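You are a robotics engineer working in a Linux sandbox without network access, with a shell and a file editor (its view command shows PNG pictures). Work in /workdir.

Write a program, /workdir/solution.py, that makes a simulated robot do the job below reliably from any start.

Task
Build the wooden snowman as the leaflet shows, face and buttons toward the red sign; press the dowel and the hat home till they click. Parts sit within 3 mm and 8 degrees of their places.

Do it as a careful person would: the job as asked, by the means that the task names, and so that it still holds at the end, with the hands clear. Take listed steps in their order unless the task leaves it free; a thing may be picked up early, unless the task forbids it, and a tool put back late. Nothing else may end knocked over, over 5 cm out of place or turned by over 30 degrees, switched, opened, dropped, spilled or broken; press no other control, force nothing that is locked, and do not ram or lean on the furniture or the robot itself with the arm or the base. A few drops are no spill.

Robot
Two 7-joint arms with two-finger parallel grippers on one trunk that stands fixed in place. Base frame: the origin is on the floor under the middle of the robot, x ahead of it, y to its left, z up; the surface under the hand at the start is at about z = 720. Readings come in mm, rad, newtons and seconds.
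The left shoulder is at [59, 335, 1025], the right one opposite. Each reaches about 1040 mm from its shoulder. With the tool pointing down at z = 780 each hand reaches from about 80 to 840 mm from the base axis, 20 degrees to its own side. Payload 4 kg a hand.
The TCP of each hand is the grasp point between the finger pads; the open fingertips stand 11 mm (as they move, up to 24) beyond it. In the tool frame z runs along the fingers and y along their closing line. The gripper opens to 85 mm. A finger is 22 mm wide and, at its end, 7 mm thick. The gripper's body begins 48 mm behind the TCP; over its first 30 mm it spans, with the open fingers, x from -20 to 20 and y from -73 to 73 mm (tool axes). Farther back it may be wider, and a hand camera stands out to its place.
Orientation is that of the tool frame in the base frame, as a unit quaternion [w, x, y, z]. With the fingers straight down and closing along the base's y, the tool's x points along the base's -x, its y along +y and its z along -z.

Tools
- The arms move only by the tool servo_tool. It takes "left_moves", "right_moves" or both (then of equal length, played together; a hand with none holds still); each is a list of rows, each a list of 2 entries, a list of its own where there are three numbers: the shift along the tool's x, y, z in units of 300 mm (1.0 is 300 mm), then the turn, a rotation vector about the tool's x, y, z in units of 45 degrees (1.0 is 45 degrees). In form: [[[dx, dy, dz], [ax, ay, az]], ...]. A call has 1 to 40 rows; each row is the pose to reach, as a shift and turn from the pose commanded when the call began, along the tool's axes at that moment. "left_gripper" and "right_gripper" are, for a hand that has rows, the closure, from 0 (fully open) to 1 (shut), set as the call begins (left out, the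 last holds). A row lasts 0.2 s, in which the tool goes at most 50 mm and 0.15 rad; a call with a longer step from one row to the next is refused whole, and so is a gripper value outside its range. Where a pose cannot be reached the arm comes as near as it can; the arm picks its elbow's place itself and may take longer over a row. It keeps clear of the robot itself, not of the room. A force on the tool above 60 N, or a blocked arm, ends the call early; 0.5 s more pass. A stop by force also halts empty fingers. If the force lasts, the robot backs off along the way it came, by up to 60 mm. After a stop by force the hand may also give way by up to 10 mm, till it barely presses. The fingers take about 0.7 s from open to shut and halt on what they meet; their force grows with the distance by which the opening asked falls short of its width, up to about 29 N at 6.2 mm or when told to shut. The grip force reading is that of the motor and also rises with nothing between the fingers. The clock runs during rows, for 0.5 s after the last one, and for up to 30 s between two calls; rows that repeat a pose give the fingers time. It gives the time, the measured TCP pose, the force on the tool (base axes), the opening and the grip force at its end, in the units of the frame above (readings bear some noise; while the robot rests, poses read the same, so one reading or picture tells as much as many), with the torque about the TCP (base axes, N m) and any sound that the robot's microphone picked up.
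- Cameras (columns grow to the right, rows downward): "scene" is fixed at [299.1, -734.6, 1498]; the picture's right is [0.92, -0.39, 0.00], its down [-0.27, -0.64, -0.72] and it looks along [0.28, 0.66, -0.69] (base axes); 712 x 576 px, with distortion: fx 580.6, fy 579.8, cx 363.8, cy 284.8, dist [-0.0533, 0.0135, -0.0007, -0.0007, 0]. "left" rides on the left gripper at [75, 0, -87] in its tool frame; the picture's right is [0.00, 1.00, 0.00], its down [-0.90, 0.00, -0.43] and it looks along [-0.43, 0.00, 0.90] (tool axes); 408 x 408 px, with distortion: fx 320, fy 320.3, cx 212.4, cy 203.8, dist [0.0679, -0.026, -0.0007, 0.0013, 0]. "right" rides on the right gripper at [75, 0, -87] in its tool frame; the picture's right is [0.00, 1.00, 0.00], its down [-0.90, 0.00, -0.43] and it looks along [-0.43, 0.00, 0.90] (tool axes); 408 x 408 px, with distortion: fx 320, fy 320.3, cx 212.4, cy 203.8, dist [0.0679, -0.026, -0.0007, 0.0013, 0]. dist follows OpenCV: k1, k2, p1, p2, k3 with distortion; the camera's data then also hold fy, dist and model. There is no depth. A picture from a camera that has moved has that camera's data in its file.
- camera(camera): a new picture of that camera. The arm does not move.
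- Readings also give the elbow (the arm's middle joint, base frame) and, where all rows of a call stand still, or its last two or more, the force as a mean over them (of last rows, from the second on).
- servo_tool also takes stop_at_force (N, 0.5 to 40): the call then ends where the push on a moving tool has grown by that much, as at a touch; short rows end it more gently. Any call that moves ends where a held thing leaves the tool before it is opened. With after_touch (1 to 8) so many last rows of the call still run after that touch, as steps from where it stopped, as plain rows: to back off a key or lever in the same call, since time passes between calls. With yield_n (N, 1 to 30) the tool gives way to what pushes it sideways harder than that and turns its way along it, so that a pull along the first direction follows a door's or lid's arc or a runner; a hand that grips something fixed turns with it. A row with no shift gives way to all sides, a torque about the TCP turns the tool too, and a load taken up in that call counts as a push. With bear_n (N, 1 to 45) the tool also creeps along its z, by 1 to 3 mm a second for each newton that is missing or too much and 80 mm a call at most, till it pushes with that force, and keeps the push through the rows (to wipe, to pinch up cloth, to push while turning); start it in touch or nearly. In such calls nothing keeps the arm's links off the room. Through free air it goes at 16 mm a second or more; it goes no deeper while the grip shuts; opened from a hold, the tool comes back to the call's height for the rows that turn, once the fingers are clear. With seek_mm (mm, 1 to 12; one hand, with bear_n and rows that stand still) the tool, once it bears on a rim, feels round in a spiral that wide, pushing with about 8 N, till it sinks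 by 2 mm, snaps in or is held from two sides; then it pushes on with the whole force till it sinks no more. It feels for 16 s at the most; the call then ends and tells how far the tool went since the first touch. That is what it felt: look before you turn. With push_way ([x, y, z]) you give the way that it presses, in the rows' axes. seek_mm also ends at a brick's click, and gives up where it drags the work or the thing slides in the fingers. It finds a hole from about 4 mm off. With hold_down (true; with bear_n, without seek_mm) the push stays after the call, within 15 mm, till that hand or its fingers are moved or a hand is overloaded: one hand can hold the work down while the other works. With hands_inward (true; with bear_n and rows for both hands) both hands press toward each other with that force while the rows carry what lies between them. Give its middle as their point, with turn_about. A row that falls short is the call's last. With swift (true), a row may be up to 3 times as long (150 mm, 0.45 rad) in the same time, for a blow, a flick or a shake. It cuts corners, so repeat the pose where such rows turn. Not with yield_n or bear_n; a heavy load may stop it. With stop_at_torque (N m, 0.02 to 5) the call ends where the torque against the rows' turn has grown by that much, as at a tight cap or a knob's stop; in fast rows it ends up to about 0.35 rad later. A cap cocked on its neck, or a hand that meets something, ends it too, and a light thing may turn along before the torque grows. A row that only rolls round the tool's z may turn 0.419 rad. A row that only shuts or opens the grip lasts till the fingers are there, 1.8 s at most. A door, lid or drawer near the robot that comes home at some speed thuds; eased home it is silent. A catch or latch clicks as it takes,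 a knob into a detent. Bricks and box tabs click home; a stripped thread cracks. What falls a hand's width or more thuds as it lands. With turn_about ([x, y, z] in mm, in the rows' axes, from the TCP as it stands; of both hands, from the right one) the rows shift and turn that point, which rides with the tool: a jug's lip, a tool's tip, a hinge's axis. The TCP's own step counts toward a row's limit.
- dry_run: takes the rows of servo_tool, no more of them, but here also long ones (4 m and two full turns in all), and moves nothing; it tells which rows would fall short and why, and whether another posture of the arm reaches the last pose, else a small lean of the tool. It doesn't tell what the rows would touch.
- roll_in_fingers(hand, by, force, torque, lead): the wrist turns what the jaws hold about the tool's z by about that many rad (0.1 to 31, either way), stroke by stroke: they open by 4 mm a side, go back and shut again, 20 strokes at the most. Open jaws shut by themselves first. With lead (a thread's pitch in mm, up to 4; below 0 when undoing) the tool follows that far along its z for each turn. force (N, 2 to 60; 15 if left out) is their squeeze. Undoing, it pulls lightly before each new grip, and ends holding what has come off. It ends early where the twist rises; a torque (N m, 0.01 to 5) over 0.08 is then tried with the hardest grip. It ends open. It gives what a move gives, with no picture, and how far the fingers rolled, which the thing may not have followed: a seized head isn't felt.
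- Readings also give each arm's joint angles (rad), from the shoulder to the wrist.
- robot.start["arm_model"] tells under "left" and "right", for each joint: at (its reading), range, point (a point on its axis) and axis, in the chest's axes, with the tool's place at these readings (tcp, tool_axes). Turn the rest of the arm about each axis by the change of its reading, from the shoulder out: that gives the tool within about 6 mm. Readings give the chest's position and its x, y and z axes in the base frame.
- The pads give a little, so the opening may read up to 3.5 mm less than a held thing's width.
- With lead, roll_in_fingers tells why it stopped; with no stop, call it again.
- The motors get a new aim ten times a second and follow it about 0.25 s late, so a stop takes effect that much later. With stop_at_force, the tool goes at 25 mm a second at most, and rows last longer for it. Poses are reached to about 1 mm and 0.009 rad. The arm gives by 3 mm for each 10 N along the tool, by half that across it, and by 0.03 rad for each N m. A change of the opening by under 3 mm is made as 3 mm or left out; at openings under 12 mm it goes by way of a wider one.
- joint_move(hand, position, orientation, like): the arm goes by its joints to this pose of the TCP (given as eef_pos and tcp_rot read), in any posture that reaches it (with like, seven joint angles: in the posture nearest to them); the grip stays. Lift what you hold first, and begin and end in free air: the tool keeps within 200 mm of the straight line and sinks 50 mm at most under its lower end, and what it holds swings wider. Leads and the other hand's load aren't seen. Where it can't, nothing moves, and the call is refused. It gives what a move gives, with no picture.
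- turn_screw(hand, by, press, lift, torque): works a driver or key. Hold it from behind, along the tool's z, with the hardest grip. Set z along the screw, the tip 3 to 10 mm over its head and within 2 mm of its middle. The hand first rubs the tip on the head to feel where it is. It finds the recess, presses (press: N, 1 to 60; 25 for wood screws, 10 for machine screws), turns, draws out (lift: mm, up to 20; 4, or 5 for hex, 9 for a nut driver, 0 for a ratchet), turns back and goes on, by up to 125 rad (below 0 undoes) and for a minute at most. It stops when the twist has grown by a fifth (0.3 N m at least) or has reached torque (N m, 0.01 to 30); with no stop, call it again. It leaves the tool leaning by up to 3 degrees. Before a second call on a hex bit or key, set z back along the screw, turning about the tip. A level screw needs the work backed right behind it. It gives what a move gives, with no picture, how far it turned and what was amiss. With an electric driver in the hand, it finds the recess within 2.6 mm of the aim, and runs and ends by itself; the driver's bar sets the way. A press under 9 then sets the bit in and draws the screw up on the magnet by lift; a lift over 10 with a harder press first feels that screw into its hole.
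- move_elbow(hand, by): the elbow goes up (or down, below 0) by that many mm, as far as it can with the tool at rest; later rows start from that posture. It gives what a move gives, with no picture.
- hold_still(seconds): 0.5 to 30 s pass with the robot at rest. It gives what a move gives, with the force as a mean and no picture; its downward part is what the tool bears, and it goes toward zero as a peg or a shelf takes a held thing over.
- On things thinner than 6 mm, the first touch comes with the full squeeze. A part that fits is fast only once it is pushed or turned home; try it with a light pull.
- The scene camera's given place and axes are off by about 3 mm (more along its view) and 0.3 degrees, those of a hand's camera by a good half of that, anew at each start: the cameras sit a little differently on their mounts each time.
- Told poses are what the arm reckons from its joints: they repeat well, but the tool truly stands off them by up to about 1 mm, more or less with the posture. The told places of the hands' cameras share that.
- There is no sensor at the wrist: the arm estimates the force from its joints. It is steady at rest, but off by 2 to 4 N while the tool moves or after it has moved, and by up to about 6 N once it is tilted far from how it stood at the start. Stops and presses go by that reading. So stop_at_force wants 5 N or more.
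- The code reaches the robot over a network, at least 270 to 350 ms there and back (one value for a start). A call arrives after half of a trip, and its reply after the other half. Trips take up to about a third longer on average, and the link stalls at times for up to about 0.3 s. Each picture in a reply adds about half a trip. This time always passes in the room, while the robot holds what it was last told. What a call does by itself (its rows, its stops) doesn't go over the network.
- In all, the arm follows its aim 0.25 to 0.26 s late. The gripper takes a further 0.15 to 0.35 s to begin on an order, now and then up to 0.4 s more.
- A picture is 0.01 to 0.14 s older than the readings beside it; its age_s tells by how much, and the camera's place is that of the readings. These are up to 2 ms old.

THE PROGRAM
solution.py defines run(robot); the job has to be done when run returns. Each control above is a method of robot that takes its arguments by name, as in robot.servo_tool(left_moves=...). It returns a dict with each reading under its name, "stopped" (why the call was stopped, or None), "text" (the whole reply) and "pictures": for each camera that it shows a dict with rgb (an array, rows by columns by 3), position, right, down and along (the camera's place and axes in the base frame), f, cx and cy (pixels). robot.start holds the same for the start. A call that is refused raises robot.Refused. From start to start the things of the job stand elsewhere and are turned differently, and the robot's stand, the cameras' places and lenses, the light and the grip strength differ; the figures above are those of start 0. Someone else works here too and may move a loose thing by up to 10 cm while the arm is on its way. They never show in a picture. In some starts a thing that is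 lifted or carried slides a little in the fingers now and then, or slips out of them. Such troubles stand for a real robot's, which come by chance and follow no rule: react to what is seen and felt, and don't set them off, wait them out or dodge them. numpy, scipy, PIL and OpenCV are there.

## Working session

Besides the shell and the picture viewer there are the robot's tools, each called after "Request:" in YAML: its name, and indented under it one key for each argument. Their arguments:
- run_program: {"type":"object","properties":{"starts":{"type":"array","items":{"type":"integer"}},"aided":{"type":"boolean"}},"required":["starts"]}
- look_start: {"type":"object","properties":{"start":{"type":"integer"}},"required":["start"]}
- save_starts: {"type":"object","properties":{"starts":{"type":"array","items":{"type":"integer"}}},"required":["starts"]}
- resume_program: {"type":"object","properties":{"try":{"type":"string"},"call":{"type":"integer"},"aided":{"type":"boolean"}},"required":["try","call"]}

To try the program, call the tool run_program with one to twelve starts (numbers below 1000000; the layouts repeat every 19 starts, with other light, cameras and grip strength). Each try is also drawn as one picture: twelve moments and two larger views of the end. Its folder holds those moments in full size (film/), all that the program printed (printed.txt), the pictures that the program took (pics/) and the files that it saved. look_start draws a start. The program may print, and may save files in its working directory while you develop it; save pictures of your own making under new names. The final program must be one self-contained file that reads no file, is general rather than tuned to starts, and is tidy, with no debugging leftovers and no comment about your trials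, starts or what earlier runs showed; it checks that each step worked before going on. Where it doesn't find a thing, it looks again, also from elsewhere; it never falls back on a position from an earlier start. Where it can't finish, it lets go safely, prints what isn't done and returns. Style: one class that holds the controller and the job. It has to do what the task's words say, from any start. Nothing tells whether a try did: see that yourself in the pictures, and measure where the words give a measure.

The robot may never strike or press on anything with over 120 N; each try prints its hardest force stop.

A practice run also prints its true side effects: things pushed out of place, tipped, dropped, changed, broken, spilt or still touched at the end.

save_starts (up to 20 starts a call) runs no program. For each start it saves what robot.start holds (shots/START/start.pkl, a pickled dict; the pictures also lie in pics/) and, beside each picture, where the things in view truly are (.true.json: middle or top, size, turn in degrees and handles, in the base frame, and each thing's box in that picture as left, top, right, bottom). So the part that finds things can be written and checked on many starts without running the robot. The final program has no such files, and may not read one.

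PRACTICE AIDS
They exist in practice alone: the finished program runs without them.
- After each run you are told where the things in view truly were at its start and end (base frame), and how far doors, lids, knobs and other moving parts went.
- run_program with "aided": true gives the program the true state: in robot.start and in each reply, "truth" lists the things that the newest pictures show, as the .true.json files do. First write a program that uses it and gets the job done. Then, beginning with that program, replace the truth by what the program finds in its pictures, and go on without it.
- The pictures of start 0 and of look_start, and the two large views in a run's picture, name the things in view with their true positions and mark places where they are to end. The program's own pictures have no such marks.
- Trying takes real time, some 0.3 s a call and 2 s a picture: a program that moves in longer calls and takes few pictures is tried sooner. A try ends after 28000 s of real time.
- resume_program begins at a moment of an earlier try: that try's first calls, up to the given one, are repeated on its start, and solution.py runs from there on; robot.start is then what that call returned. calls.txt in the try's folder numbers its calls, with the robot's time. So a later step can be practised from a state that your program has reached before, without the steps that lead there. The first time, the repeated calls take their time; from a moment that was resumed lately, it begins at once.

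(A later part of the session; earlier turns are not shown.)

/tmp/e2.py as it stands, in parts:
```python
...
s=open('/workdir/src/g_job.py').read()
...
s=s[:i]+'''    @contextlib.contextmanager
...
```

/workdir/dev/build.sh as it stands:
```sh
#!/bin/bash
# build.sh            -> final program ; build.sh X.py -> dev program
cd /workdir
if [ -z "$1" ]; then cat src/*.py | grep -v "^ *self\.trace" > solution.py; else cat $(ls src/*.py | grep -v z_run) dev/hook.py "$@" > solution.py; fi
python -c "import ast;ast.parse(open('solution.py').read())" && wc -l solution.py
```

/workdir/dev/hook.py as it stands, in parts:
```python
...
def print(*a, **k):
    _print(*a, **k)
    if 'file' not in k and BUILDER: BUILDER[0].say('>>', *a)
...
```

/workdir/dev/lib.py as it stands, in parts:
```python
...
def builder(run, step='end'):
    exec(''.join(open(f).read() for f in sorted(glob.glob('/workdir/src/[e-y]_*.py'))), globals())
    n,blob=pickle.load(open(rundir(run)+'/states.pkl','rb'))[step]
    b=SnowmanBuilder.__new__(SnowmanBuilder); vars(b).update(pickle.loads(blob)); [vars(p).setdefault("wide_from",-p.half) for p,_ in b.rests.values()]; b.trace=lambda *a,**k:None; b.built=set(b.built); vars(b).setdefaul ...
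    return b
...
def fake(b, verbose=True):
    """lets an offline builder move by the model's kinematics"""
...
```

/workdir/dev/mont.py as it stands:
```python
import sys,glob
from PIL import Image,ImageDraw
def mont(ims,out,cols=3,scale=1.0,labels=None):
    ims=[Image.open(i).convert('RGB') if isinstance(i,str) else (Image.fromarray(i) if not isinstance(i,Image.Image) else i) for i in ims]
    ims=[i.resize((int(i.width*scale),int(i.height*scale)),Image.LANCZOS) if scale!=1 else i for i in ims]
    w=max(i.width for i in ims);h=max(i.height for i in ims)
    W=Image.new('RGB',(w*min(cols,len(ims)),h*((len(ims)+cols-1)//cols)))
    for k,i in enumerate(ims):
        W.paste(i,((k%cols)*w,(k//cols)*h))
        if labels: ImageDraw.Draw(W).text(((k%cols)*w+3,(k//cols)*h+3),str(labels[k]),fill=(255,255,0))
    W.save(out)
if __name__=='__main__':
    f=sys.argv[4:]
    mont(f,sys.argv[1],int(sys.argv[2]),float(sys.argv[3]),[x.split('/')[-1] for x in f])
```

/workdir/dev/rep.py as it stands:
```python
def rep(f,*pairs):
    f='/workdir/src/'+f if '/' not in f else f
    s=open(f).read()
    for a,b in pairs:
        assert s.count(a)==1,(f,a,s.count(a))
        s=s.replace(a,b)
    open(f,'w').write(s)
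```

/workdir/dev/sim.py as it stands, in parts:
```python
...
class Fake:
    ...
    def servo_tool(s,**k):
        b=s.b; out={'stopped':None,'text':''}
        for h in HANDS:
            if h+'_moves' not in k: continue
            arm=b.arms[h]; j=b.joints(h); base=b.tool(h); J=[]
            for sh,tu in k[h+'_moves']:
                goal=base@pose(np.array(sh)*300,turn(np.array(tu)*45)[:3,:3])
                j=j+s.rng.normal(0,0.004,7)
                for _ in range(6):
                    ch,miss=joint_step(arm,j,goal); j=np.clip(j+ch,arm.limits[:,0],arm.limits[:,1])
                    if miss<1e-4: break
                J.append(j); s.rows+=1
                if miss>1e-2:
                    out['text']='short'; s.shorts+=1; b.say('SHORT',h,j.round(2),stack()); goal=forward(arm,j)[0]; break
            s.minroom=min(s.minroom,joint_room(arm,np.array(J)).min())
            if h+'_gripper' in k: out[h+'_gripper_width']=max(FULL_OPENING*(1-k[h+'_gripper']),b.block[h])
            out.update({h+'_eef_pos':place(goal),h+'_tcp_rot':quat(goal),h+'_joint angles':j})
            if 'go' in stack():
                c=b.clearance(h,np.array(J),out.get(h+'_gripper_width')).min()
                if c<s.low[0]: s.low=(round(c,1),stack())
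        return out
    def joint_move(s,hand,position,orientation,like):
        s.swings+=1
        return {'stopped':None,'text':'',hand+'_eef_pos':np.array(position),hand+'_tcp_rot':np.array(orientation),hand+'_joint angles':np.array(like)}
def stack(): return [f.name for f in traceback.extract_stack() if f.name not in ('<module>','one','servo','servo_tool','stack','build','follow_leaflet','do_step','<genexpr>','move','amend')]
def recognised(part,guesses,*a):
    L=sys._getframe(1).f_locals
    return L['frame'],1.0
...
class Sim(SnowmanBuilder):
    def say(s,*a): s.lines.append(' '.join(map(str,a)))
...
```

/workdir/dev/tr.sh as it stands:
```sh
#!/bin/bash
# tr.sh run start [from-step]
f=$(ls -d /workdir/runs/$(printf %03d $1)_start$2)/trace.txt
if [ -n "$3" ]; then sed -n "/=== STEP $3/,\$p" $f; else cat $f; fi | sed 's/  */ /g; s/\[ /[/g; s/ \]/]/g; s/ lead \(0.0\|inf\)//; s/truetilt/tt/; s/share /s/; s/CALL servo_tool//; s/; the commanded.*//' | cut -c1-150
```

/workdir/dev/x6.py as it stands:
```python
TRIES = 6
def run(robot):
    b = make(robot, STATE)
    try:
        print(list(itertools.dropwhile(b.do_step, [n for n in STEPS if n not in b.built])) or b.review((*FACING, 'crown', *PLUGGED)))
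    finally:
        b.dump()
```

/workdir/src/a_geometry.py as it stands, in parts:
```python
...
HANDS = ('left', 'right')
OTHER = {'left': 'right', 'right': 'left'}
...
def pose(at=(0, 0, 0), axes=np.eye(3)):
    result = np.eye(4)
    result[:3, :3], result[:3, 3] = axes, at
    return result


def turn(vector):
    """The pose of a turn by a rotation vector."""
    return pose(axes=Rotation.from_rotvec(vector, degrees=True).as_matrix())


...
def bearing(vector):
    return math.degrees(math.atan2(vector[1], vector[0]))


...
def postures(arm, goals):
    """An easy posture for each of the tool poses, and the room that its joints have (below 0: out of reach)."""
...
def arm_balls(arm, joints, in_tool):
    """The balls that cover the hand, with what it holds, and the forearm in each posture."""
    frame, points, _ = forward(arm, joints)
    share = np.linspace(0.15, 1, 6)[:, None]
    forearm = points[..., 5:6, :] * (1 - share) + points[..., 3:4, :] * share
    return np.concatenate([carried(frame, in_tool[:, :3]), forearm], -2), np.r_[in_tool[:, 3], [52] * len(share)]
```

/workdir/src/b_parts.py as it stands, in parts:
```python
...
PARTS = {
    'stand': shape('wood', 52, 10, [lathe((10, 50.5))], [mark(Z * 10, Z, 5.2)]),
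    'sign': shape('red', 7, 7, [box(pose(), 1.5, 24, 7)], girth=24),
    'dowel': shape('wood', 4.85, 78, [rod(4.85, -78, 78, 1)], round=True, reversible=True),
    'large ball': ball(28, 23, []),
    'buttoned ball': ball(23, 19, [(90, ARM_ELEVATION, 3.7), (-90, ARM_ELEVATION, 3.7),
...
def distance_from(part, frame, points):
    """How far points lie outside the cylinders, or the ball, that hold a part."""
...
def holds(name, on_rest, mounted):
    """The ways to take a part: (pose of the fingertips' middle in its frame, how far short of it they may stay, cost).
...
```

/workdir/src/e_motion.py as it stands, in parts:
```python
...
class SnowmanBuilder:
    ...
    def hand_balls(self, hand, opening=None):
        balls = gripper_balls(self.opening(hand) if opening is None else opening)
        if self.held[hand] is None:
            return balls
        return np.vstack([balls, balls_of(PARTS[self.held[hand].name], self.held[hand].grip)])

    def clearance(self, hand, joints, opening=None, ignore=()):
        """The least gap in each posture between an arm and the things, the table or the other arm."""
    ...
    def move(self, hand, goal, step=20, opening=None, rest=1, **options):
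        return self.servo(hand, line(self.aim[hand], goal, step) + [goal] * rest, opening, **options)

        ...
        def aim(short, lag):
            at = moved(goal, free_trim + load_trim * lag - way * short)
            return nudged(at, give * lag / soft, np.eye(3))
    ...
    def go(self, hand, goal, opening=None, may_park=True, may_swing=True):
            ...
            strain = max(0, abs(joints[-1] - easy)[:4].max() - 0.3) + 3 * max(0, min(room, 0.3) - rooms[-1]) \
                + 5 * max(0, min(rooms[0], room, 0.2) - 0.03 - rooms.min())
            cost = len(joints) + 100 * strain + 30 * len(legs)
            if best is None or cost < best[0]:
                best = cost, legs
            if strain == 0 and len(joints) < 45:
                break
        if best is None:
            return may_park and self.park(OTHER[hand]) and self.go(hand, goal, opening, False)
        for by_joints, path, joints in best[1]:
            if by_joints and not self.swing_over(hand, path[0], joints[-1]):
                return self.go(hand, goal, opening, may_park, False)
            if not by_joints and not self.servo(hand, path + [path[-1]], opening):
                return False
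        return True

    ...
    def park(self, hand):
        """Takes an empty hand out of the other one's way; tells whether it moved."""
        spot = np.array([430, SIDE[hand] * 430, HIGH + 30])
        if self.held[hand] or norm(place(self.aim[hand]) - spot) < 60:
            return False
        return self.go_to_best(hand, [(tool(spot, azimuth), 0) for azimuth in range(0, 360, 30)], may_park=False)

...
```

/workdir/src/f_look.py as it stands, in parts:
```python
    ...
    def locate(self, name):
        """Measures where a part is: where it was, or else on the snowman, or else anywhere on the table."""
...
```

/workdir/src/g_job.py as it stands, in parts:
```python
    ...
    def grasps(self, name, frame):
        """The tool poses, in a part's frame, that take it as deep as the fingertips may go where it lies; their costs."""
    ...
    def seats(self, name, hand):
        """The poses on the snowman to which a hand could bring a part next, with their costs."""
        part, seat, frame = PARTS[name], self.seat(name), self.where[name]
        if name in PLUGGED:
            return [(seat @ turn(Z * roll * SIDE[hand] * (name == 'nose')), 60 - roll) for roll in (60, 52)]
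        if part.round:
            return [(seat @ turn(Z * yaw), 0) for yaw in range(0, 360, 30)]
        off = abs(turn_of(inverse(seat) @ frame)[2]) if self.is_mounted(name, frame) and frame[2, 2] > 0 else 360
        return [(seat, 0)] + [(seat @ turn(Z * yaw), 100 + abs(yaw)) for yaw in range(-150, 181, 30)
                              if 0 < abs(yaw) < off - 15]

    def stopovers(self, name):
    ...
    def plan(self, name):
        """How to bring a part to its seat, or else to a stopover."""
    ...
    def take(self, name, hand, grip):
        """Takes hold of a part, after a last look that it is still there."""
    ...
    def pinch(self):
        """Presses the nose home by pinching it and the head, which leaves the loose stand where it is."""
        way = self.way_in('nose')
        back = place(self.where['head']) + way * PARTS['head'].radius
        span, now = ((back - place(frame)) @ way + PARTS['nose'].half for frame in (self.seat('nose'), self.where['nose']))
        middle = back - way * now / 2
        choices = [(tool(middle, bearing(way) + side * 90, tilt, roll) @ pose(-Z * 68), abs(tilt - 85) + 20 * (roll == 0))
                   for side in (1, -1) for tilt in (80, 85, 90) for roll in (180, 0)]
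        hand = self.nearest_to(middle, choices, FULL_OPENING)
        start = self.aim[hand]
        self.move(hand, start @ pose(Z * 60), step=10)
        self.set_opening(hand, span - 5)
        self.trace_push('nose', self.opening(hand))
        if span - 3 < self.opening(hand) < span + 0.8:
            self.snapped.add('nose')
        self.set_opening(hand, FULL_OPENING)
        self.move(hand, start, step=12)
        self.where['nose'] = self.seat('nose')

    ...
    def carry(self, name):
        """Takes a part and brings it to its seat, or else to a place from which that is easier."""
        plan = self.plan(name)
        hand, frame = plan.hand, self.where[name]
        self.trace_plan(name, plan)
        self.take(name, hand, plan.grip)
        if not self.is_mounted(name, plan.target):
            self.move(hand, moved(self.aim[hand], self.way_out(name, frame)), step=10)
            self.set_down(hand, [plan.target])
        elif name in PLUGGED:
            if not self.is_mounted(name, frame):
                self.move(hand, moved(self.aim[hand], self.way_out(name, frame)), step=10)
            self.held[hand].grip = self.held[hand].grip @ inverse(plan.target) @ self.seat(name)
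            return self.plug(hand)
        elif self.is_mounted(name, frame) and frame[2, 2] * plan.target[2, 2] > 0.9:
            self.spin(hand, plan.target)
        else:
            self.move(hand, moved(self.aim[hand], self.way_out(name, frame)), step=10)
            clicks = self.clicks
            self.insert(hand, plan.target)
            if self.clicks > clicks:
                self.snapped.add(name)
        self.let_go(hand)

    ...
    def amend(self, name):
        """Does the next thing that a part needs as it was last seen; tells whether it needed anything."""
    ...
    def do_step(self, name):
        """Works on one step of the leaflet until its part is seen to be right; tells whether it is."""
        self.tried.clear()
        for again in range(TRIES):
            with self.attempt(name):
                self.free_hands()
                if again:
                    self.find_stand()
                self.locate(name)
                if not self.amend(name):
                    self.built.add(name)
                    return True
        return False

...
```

```bash
cd /workdir; cat simout/a.txt; pgrep -af sim.py; dev/tr.sh 43 25 | head -30; cat > /tmp/t1.py <<'EOF'
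exec(open('/workdir/dev/lib.py').read())
b=fake(builder('43:25'))
name='scarf'; fr=b.where[name]
tools,costs=b.grasps(name,fr)
print(len(tools), len(holds(name,False,True)))
for hand in HANDS:
    at=fr@tools
    j,room=postures(b.arms[hand],at)
    for a,jj,r in zip(at,j,room):
        if a[2,2]>-0.3 and r>0:
            pts,rad=arm_balls(b.arms[hand],jj,b.hand_balls(hand,56))
            g={n:round((distance_from(PARTS[n],f,pts)-rad).min(),1) for n,f in b.where.items() if n not in('scarf','head')}
            print(hand,round(bearing(a[:3,2])),round(a[2,2],2),round(r,2),{k:v for k,v in g.items() if v<4})
EOF
python /tmp/t1.py
```

```text
L0 seed 0 stand [595. -66.] ok rows 2865 swings 12 pics 111 plans 11 room 0.05 low 6.4 52s moved []
L1 seed 0 stand [595. -65.] ok rows 2835 swings 11 pics 111 plans 11 room 0.06 low 7.4 54s moved []
L2 seed 0 stand [595. -65.] ok rows 2747 swings 12 pics 111 plans 11 room 0.07 low 7.3 56s moved []
L3 seed 0 stand [ 645. -115.] ok rows 2790 swings 14 pics 111 plans 11 room 0.13 low 5.4 58s moved []
L4 seed 0 stand [ 645. -115.] ok rows 2751 swings 13 pics 111 plans 11 room 0.15 low 6.4 58s moved []
L5 seed 0 stand [595. -65.] ok rows 2923 swings 13 pics 111 plans 11 room 0.04 low 6.4 65s moved []
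L6 seed 0 stand [595.  34.] ok rows 3232 swings 12 pics 121 plans 13 room 0.17 low -9.5 74s moved []
L7 seed 0 stand [595. -15.] ok rows 2751 swings 14 pics 111 plans 11 room 0.05 low -22.0 56s moved []
L8 seed 0 stand [596. -65.] ok rows 2770 swings 11 pics 111 plans 11 room 0.11 low 7.3 59s moved []
L9 seed 0 stand [595. -65.] ok rows 2802 swings 14 pics 111 plans 11 room 0.03 low 6.4 56s moved []
L10 seed 0 stand [645. -65.] ok rows 2794 swings 14 pics 111 plans 11 room 0.08 low 6.8 66s moved []
L11 seed 0 stand [595. -65.] ok rows 2834 swings 13 pics 111 plans 11 room 0.08 low -3.5 66s moved []
L12 seed 0 stand [ 594. -115.] ok rows 2856 swings 11 pics 111 plans 11 room 0.06 low 5.4 62s moved []
L13 seed 0 stand [ 646. -115.] ok rows 2660 swings 14 pics 111 plans 11 room 0.08 low 5.4 62s moved []
L14 seed 0 stand [645. -65.] ok rows 2988 swings 10 pics 111 plans 11 room 0.14 low 3.5 55s moved []
L15 seed 0 stand [595. -15.] ok rows 2756 swings 14 pics 111 plans 11 room 0.13 low -6.6 56s moved []
L16 seed 0 stand [ 596. -115.] ok rows 2931 swings 14 pics 111 plans 11 room 0.07 low 5.6 57s moved []
L17 seed 0 stand [595. -65.] ok rows 2776 swings 13 pics 111 plans 11 room 0.03 low 6.4 52s moved []
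L18 seed 0 stand [ 645. -115.] ok rows 2876 swings 15 pics 111 plans 11 room 0.14 low 5.3 54s moved []
L0 seed 1 stand [595. -66.] ok rows 3033 swings 15 pics 123 plans 14 room 0.03 low 6.4 65s moved ['large ball', 'scarf', 'head', 'brim']
L1 seed 1 stand [595. -65.] ok rows 3335 swings 16 pics 133 plans 13 room 0.03 low 6.4 70s moved ['scarf']
L2 seed 1 stand [ 522. -109.] ok rows 3151 swings 20 pics 129 plans 12 room 0.04 low 9.2 65s moved ['stand', 'crown']
L3 seed 1 stand [ 645. -115.] ok rows 3582 swings 22 pics 137 plans 14 room 0.14 low 5.4 78s moved ['large ball', 'left twig']
L4 seed 1 stand [ 645. -115.] ok rows 2954 swings 15 pics 123 plans 14 room 0.13 low 6.4 57s moved ['large ball', 'crown']
L5 seed 1 stand [595. -65.] ok rows 3419 swings 14 pics 136 plans 14 room 0.08 low 5.8 62s moved ['buttoned ball', 'head', 'nose']
L6 seed 1 stand [595.  34.] ok rows 4000 swings 19 pics 151 plans 17 room 0.08 low -12.6 77s moved ['dowel', 'scarf', 'crown']
L7 seed 1 stand [595. -15.] ok rows 3634 swings 18 pics 145 plans 16 room 0.05 low 5.2 77s moved ['head', 'brim', 'left twig']
L8 seed 1 stand [596. -65.] ok rows 2970 swings 11 pics 116 plans 12 room 0.14 low -2.2 64s moved ['large ball', 'right twig']
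L9 seed 1 stand [595. -65.] ok rows 3291 swings 12 pics 127 plans 15 room 0.14 low 6.4 61s moved ['head']
L10 seed 1 stand [645. -65.] ok rows 3354 swings 12 pics 133 plans 13 room 0.08 low 6.0 67s moved ['scarf', 'head']
L11 seed 1 stand [624. -12.] ok rows 2816 swings 13 pics 111 plans 11 room 0.14 low -1.5 56s moved ['stand', 'crown']
L12 seed 1 stand [647. -88.] ok rows 2863 swings 15 pics 111 plans 11 room 0.05 low 8.7 56s moved ['stand', 'scarf']
L13 seed 1 stand [ 577. -110.] ok rows 3193 swings 9 pics 125 plans 14 room 0.16 low 9.2 51s moved ['stand', 'dowel', 'buttoned ball', 'right twig']
L14 seed 1 stand [645. -65.] ok rows 2870 swings 12 pics 115 plans 12 room 0.09 low 3.5 56s moved ['dowel', 'large ball', 'brim']
L15 seed 1 stand [595. -15.] ok rows 2715 swings 11 pics 110 plans 11 room 0.06 low 9.0 61s moved ['scarf', 'brim', 'nose', 'left twig']
L16 seed 1 stand [ 553. -128.] ok rows 3021 swings 18 pics 120 plans 13 room 0.05 low 7.8 70s moved ['stand', 'large ball', 'scarf', 'crown']
L17 seed 1 stand [595. -65.] ok rows 3213 swings 17 pics 129 plans 12 room 0.09 low -11.0 67s moved []
L18 seed 1 stand [ 645. -115.] ok rows 2704 swings 13 pics 111 plans 11 room 0.15 low 5.3 50s moved ['large ball', 'scarf']
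[0 2161s] === STEP buttoned ball
[2 2167s] inspect buttoned ball l 1 [593.5 32.1 810.9] az -176.0 tilt 0.3 s0.97 lead 2.4 err [-0.5 0.1 -0.1] yaw -0.0 tt 0
[6 2178s] inspect buttoned ball l 2 [593.9 32.1 810.8] az -175.9 tilt 0.2 s0.96 lead 2.8 err [-0.1 0.1 -0.2] yaw 0.1 tt 0
[6 2178s] === DONE buttoned ball
[6 2178s] === STEP scarf
[8 2182s] inspect scarf l 1 [593.4 32.3 832.8] az -138.5 tilt 3.1 s0.86 err [-2.6 -4.7 -1.2] yaw 0.5 tt 0
[10 2186s] inspect scarf l 2 [593.5 31.8 832.3] az -139.1 tilt 1.6 s0.84 err [-2.5 -5.2 -1.7] yaw -0.1 tt 0
[10 2186s] >> scarf: no hand can get at the scarf
[14 2204s] inspect scarf l 1 [593.6 32.1 833.] az -139.5 tilt 1.6 s0.87 err [-2.4 -4.9 -1.] yaw -0.5 tt 0
[16 2208s] inspect scarf l 2 [593.7 31.9 832.7] az -139.6 tilt 2.3 s0.77 err [-2.3 -5.1 -1.3] yaw -0.6 tt 0
[16 2208s] >> scarf: no hand can get at the scarf
[20 2217s] inspect scarf l 1 [593.7 32.9 832.9] az -138.0 tilt 3.8 s0.86 err [-2.3 -4.1 -1.1] yaw 1.0 tt 0
[22 2222s] inspect scarf l 2 [593.8 32.4 833.] az -139.0 tilt 0.5 s0.86 err [-2.2 -4.6 -1.] yaw 0.0 tt 0
[22 2222s] >> scarf: no hand can get at the scarf
[26 2239s] inspect scarf l 1 [593.3 32.1 832.9] az -139.3 tilt 1.4 s0.85 err [-2.7 -4.9 -1.1] yaw -0.3 tt 0
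[28 2243s] inspect scarf l 2 [593.6 32.4 832.8] az -139.4 tilt 2.3 s0.75 err [-2.4 -4.6 -1.2] yaw -0.4 tt 0
[28 2243s] >> scarf: no hand can get at the scarf
[32 2252s] inspect scarf l 1 [593.6 32.5 832.6] az -138.2 tilt 3.8 s0.82 err [-2.4 -4.5 -1.4] yaw 0.8 tt 0
[34 2256s] inspect scarf l 2 [593.7 32. 832.9] az -138.6 tilt 1.0 s0.84 err [-2.3 -5. -1.1] yaw 0.4 tt 0
[34 2256s] >> scarf: no hand can get at the scarf
[38 2274s] inspect scarf l 1 [593.2 31.5 832.9] az -139.1 tilt 1.7 s0.89 err [-2.8 -5.5 -1.1] yaw -0.1 tt 0
[40 2278s] inspect scarf l 2 [593.6 32.1 832.8] az -139.6 tilt 2.2 s0.74 err [-2.4 -4.9 -1.2] yaw -0.6 tt 0
[40 2278s] >> scarf: no hand can get at the scarf
[40 2278s] === FAILED scarf
[40 2278s] === STEP head
[42 2284s] inspect head l 1 [592.8 32.6 854.] az -176.0 tilt 0.3 s0.79 lead 2.0 err [-0.2 -0.4 -0.] yaw -0.0 tt 0
[44 2292s] inspect head l 2 [593.1 32.4 853.7] az -175.7 tilt 1.2 s0.81 lead 2.6 err [0.1 -0.6 -0.3] yaw 0.3 tt 0
[44 2292s] === DONE head
[44 2292s] === STEP crown
[46 2294s] inspect crown l 1 [594. 32. 888.8] az -119.2 tilt 3.9 s0.91 err [-0. -0. 0.8] yaw 131.8 tt 1
142 142
left 5 -0.14 0.16 {}
left 5 0.0 0.08 {}
left 15 -0.14 0.23 {}
left 15 0.0 0.14 {'right twig': np.float64(2.3)}
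left 25 -0.14 0.24 {'right twig': np.float64(2.7)}
left 25 0.0 0.15 {'right twig': np.float64(1.5)}
left 35 -0.14 0.21 {'nose': np.float64(0.6), 'right twig': np.float64(0.2)}
left 35 0.0 0.13 {'nose': np.float64(0.9), 'right twig': np.float64(-1.4)}
left 45 -0.14 0.15 {'nose': np.float64(-3.5), 'right twig': np.float64(-9.6)}
left 45 0.0 0.08 {'nose': np.float64(-3.5), 'right twig': np.float64(-12.4)}
left 55 -0.14 0.07 {'nose': np.float64(-3.5), 'right twig': np.float64(-10.8)}
left 55 0.0 0.01 {'nose': np.float64(-3.5), 'right twig': np.float64(-13.4)}
right 5 -0.14 0.53 {}
right 5 0.0 0.58 {}
right 15 -0.14 0.41 {}
right 15 0.0 0.42 {'right twig': np.float64(2.3)}
right 25 -0.14 0.31 {'right twig': np.float64(2.7)}
right 25 0.0 0.11 {'right twig': np.float64(1.5)}
right 35 -0.14 0.33 {'nose': np.float64(0.6), 'right twig': np.float64(0.2)}
right 35 0.0 0.2 {'nose': np.float64(0.9), 'right twig': np.float64(-1.4)}
right 45 -0.14 0.37 {'nose': np.float64(-3.5), 'right twig': np.float64(-9.6)}
right 45 0.0 0.27 {'nose': np.float64(-3.5), 'right twig': np.float64(-12.4)}
right 55 -0.14 0.46 {'nose': np.float64(-3.5), 'right twig': np.float64(-10.8)}
right 55 0.0 0.31 {'nose': np.float64(-3.5), 'right twig': np.float64(-13.4)}
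right 65 -0.14 0.48 {'nose': np.float64(-3.5), 'right twig': np.float64(-9.9)}
right 65 0.0 0.17 {'nose': np.float64(-3.0), 'right twig': np.float64(-13.6)}
right 75 -0.14 0.44 {'nose': np.float64(-3.5), 'right twig': np.float64(-0.8)}
right 75 0.0 0.03 {'nose': np.float64(-3.5), 'right twig': np.float64(-4.1)}
right 85 -0.14 0.33 {'nose': np.float64(-2.4)}
right 85 0.0 0.26 {'nose': np.float64(-0.6), 'right twig': np.float64(2.1)}
right 95 -0.14 0.6 {'nose': np.float64(3.0)}
right 95 0.0 0.54 {}
right 105 -0.14 0.74 {'right twig': np.float64(2.5)}
right 105 0.0 0.65 {'right twig': np.float64(-0.2)}
right 115 -0.14 0.37 {'right twig': np.float64(-2.9)}
right 115 0.0 0.26 {'right twig': np.float64(-5.3)}
```

```bash
cd /workdir && cat > /tmp/e3.py <<'EOF'
exec(open('/workdir/dev/rep.py').read())
rep('g_job.py',("""        return [(seat, 0)] + [(seat @ turn(Z * yaw), 100 + abs(yaw)) for yaw in range(-150, 181, 30)
                              if 0 < abs(yaw) < off - 15]
""","""        yaws = [*range(-180, -30, 30), -30, -20, -10, 10, 20, *range(30, 180, 30)]
        return [(seat, 0)] + [(seat @ turn(Z * yaw), 100 + abs(yaw)) for yaw in yaws if abs(yaw) < off - 10]
"""),
("""                self.locate(name)
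                if not self.amend(name):""","""                if again and name == 'scarf' and 'head' in self.built:
                    self.locate('head')
                self.locate(name)
                if not self.amend(name):"""))
rep('/workdir/dev/sim.py',("""                if c<s.low[0]: s.low=(round(c,1),stack())
""","""                if c<s.low[0]: s.low=(round(c,1),stack())
                if c<3:
                    pts,rad=arm_balls(arm,np.array(J),b.hand_balls(h,out.get(h+'_gripper_width')))
                    things={**{n:(PARTS[n],f) for n,f in b.where.items()},**b.rests}
                    g={n:round(float((distance_from(p,f,pts)-rad).min()),1) for n,(p,f) in things.items()}
                    i=b.clearance(h,np.array(J),out.get(h+'_gripper_width')).argmin()
                    b.say('LOW',round(c,1),h,f'row {i}/{len(J)}','noarm',round(b.clearance(h,np.array(J),out.get(h+'_gripper_width'),('other arm',)).min(),1),{n:v for n,v in g.items() if v<3},stack())
"""))
EOF
python /tmp/e3.py; export OMP_NUM_THREADS=1 OPENBLAS_NUM_THREADS=1; (python dev/sim.py "[0]" "[6,7,15]" > simout/b.txt 2>&1 &); python dev/sim.py "[1]" "[6,17,8]"; sleep 5; cat simout/b.txt; python dev/state.py 42:25 end && dev/build.sh dev/_state.py dev/x6.py
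```

```text
L6 seed 1 stand [595.  34.] ok rows 4001 swings 24 pics 153 plans 17 room 0.07 low -12.6 89s moved ['dowel', 'scarf', 'crown']
      1 LOW -12.6 right row 0/15 noarm 17.2 {} ['carry', 'plug', 'sight', 'hover', 'go_to_best', 'go']
L17 seed 1 stand [595. -65.] ok rows 3213 swings 17 pics 129 plans 12 room 0.09 low -11.0 69s moved []
      1 LOW -11.0 right row 0/8 noarm 30.9 {} ['carry', 'insert', 'sight', 'hover', 'go_to_best', 'go', 'park', 'go_to_best', 'go']
L8 seed 1 stand [596. -65.] ok rows 2970 swings 11 pics 116 plans 12 room 0.14 low -2.2 65s moved ['large ball', 'right twig']
      1 LOW -2.2 right row 0/21 noarm 25.0 {} ['carry', 'set_down', 'go_to_best', 'go']
L6 seed 0 stand [595.  34.] ok rows 3232 swings 12 pics 121 plans 13 room 0.17 low -9.5 70s moved []
      1 LOW -9.5 right row 4/25 noarm 9.5 {} ['carry', 'plug', 'sight', 'hover', 'go_to_best', 'go']
L7 seed 0 stand [595. -15.] ok rows 2751 swings 14 pics 111 plans 11 room 0.05 low -22.0 60s moved []
      1 LOW -22.0 right row 0/13 noarm 8.5 {} ['find_stand', 'look', 'nearest_to', 'go_to_best', 'go']
      1 LOW -6.9 left row 0/8 noarm 23.1 {} ['locate', 'inspect', 'look', 'nearest_to', 'go_to_best', 'go', 'park', 'go_to_best', 'go']
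L15 seed 0 stand [595. -15.] ok rows 2756 swings 14 pics 111 plans 11 room 0.13 low -6.6 64s moved []
      1 LOW -6.6 right row 11/13 noarm 8.5 {} ['find_stand', 'look', 'nearest_to', 'go_to_best', 'go']
      1 LOW -4.9 left row 0/14 noarm 36.1 {} ['locate', 'inspect', 'look', 'nearest_to', 'go_to_best', 'go', 'park', 'go_to_best', 'go']
/workdir/runs/042_start25 call 890
1986 solution.py
```

```bash
cd /workdir && cat > /tmp/e3.py <<'EOF'
exec(open('/workdir/dev/rep.py').read())
rep('g_job.py',("""        self.take(name, hand, plan.grip)
""","""        self.park(OTHER[hand])
        self.take(name, hand, plan.grip)
"""),
("""        start = self.aim[hand]
        self.move(hand, start @ pose(Z * 60), step=10)
""","""        self.park(OTHER[hand])
        start = self.aim[hand]
        self.move(hand, start @ pose(Z * 60), step=10)
"""))
EOF
python /tmp/e3.py; export OMP_NUM_THREADS=1 OPENBLAS_NUM_THREADS=1; (nohup python dev/sim.py "[2,3]" "range(19)" > simout/c.txt 2>&1 &) ; python dev/state.py 42:25 end && dev/build.sh dev/_state.py dev/x6.py
```

```text
/workdir/runs/042_start25 call 890
1988 solution.py
```

Request:
resume_program:
  try: "042_start25"
  call: 890
  aided: true

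```text
start 25: the program ran to its end; ended at 3796 s after 657 calls; force stops 0; side effects: none; picture: runs/044_start25/film.png
truly, at the start (base frame, mm): large ball middle [702.0, 187.0, 749.0], turned -85.0 degrees; buttoned ball middle [448.0, -333.0, 745.0], turned -81.0 degrees; felt scarf middle [460.0, 438.0, 730.0], turned -95.0 degrees; snowman head middle [490.0, 221.0, 742.0], turned 102.0 degrees; hat brim middle [655.0, -185.0, 737.0], turned -90.0 degrees; carrot nose middle [535.0, 305.0, 742.0], turned 180.0 degrees; twig arm middle [515.0, 397.0, 742.0], turned 90.0 degrees; twig arm middle [525.0, -297.0, 742.0], turned -90.0 degrees; long dowel middle [665.0, -85.0, 804.0], turned 180.0 degrees; hat crown middle [618.0, -346.0, 739.0], turned -45.0 degrees; log stand middle [595.0, 35.0, 743.0], turned -90.0 degrees; snowman project board middle [575.0, 35.0, 738.0], turned -90.0 degrees
truly, at the end (base frame, mm): large ball middle [593.0, 32.0, 769.0], turned -84.0 degrees; buttoned ball middle [593.0, 33.0, 811.0], turned -87.0 degrees; felt scarf middle [597.0, 36.0, 834.0], turned -87.0 degrees; snowman head middle [593.0, 33.0, 854.0], turned -87.0 degrees; hat brim middle [592.0, 33.0, 873.0], turned -90.0 degrees; carrot nose middle [562.0, 11.0, 752.0], turned 107.0 degrees; twig arm middle [591.0, 70.0, 827.0], turned 93.0 degrees; twig arm middle [594.0, -4.0, 829.0], turned -88.0 degrees; hat crown middle [593.0, 33.0, 889.0], turned -161.0 degrees; log stand middle [593.0, 33.0, 743.0], turned -86.0 degrees; snowman project board middle [575.0, 35.0, 738.0], turned -90.0 degrees; snowman leaflet middle [852.0, 57.0, 853.0], turned -90.0 degrees
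scarf: no hand can get at the scarf
scarf: no hand can get at the scarf
scarf: no hand can get at the scarf
scarf: no hand can get at the scarf
crown: cannot make out how the crown lies
crown: cannot make out how the crown lies
crown: cannot make out how the crown lies
crown: cannot make out how the crown lies
crown: cannot make out how the crown lies
crown: cannot make out how the crown lies
crown: cannot make out how the crown lies
crown: cannot make out how the crown lies
crown: cannot make out how the crown lies
crown: cannot make out how the crown lies
nose: no hand can get at the nose
nose: no hand can get at the nose
nose: no hand can get at the nose
nose: no hand can get at the nose
nose: no hand can get at the nose
nose: no hand can get at the nose
nose: cannot make out how the nose lies
nose: no hand can get at the nose
nose: no hand can get at the nose
nose: no hand can get at the nose
nose: no hand can get at the nose
['nose']
```

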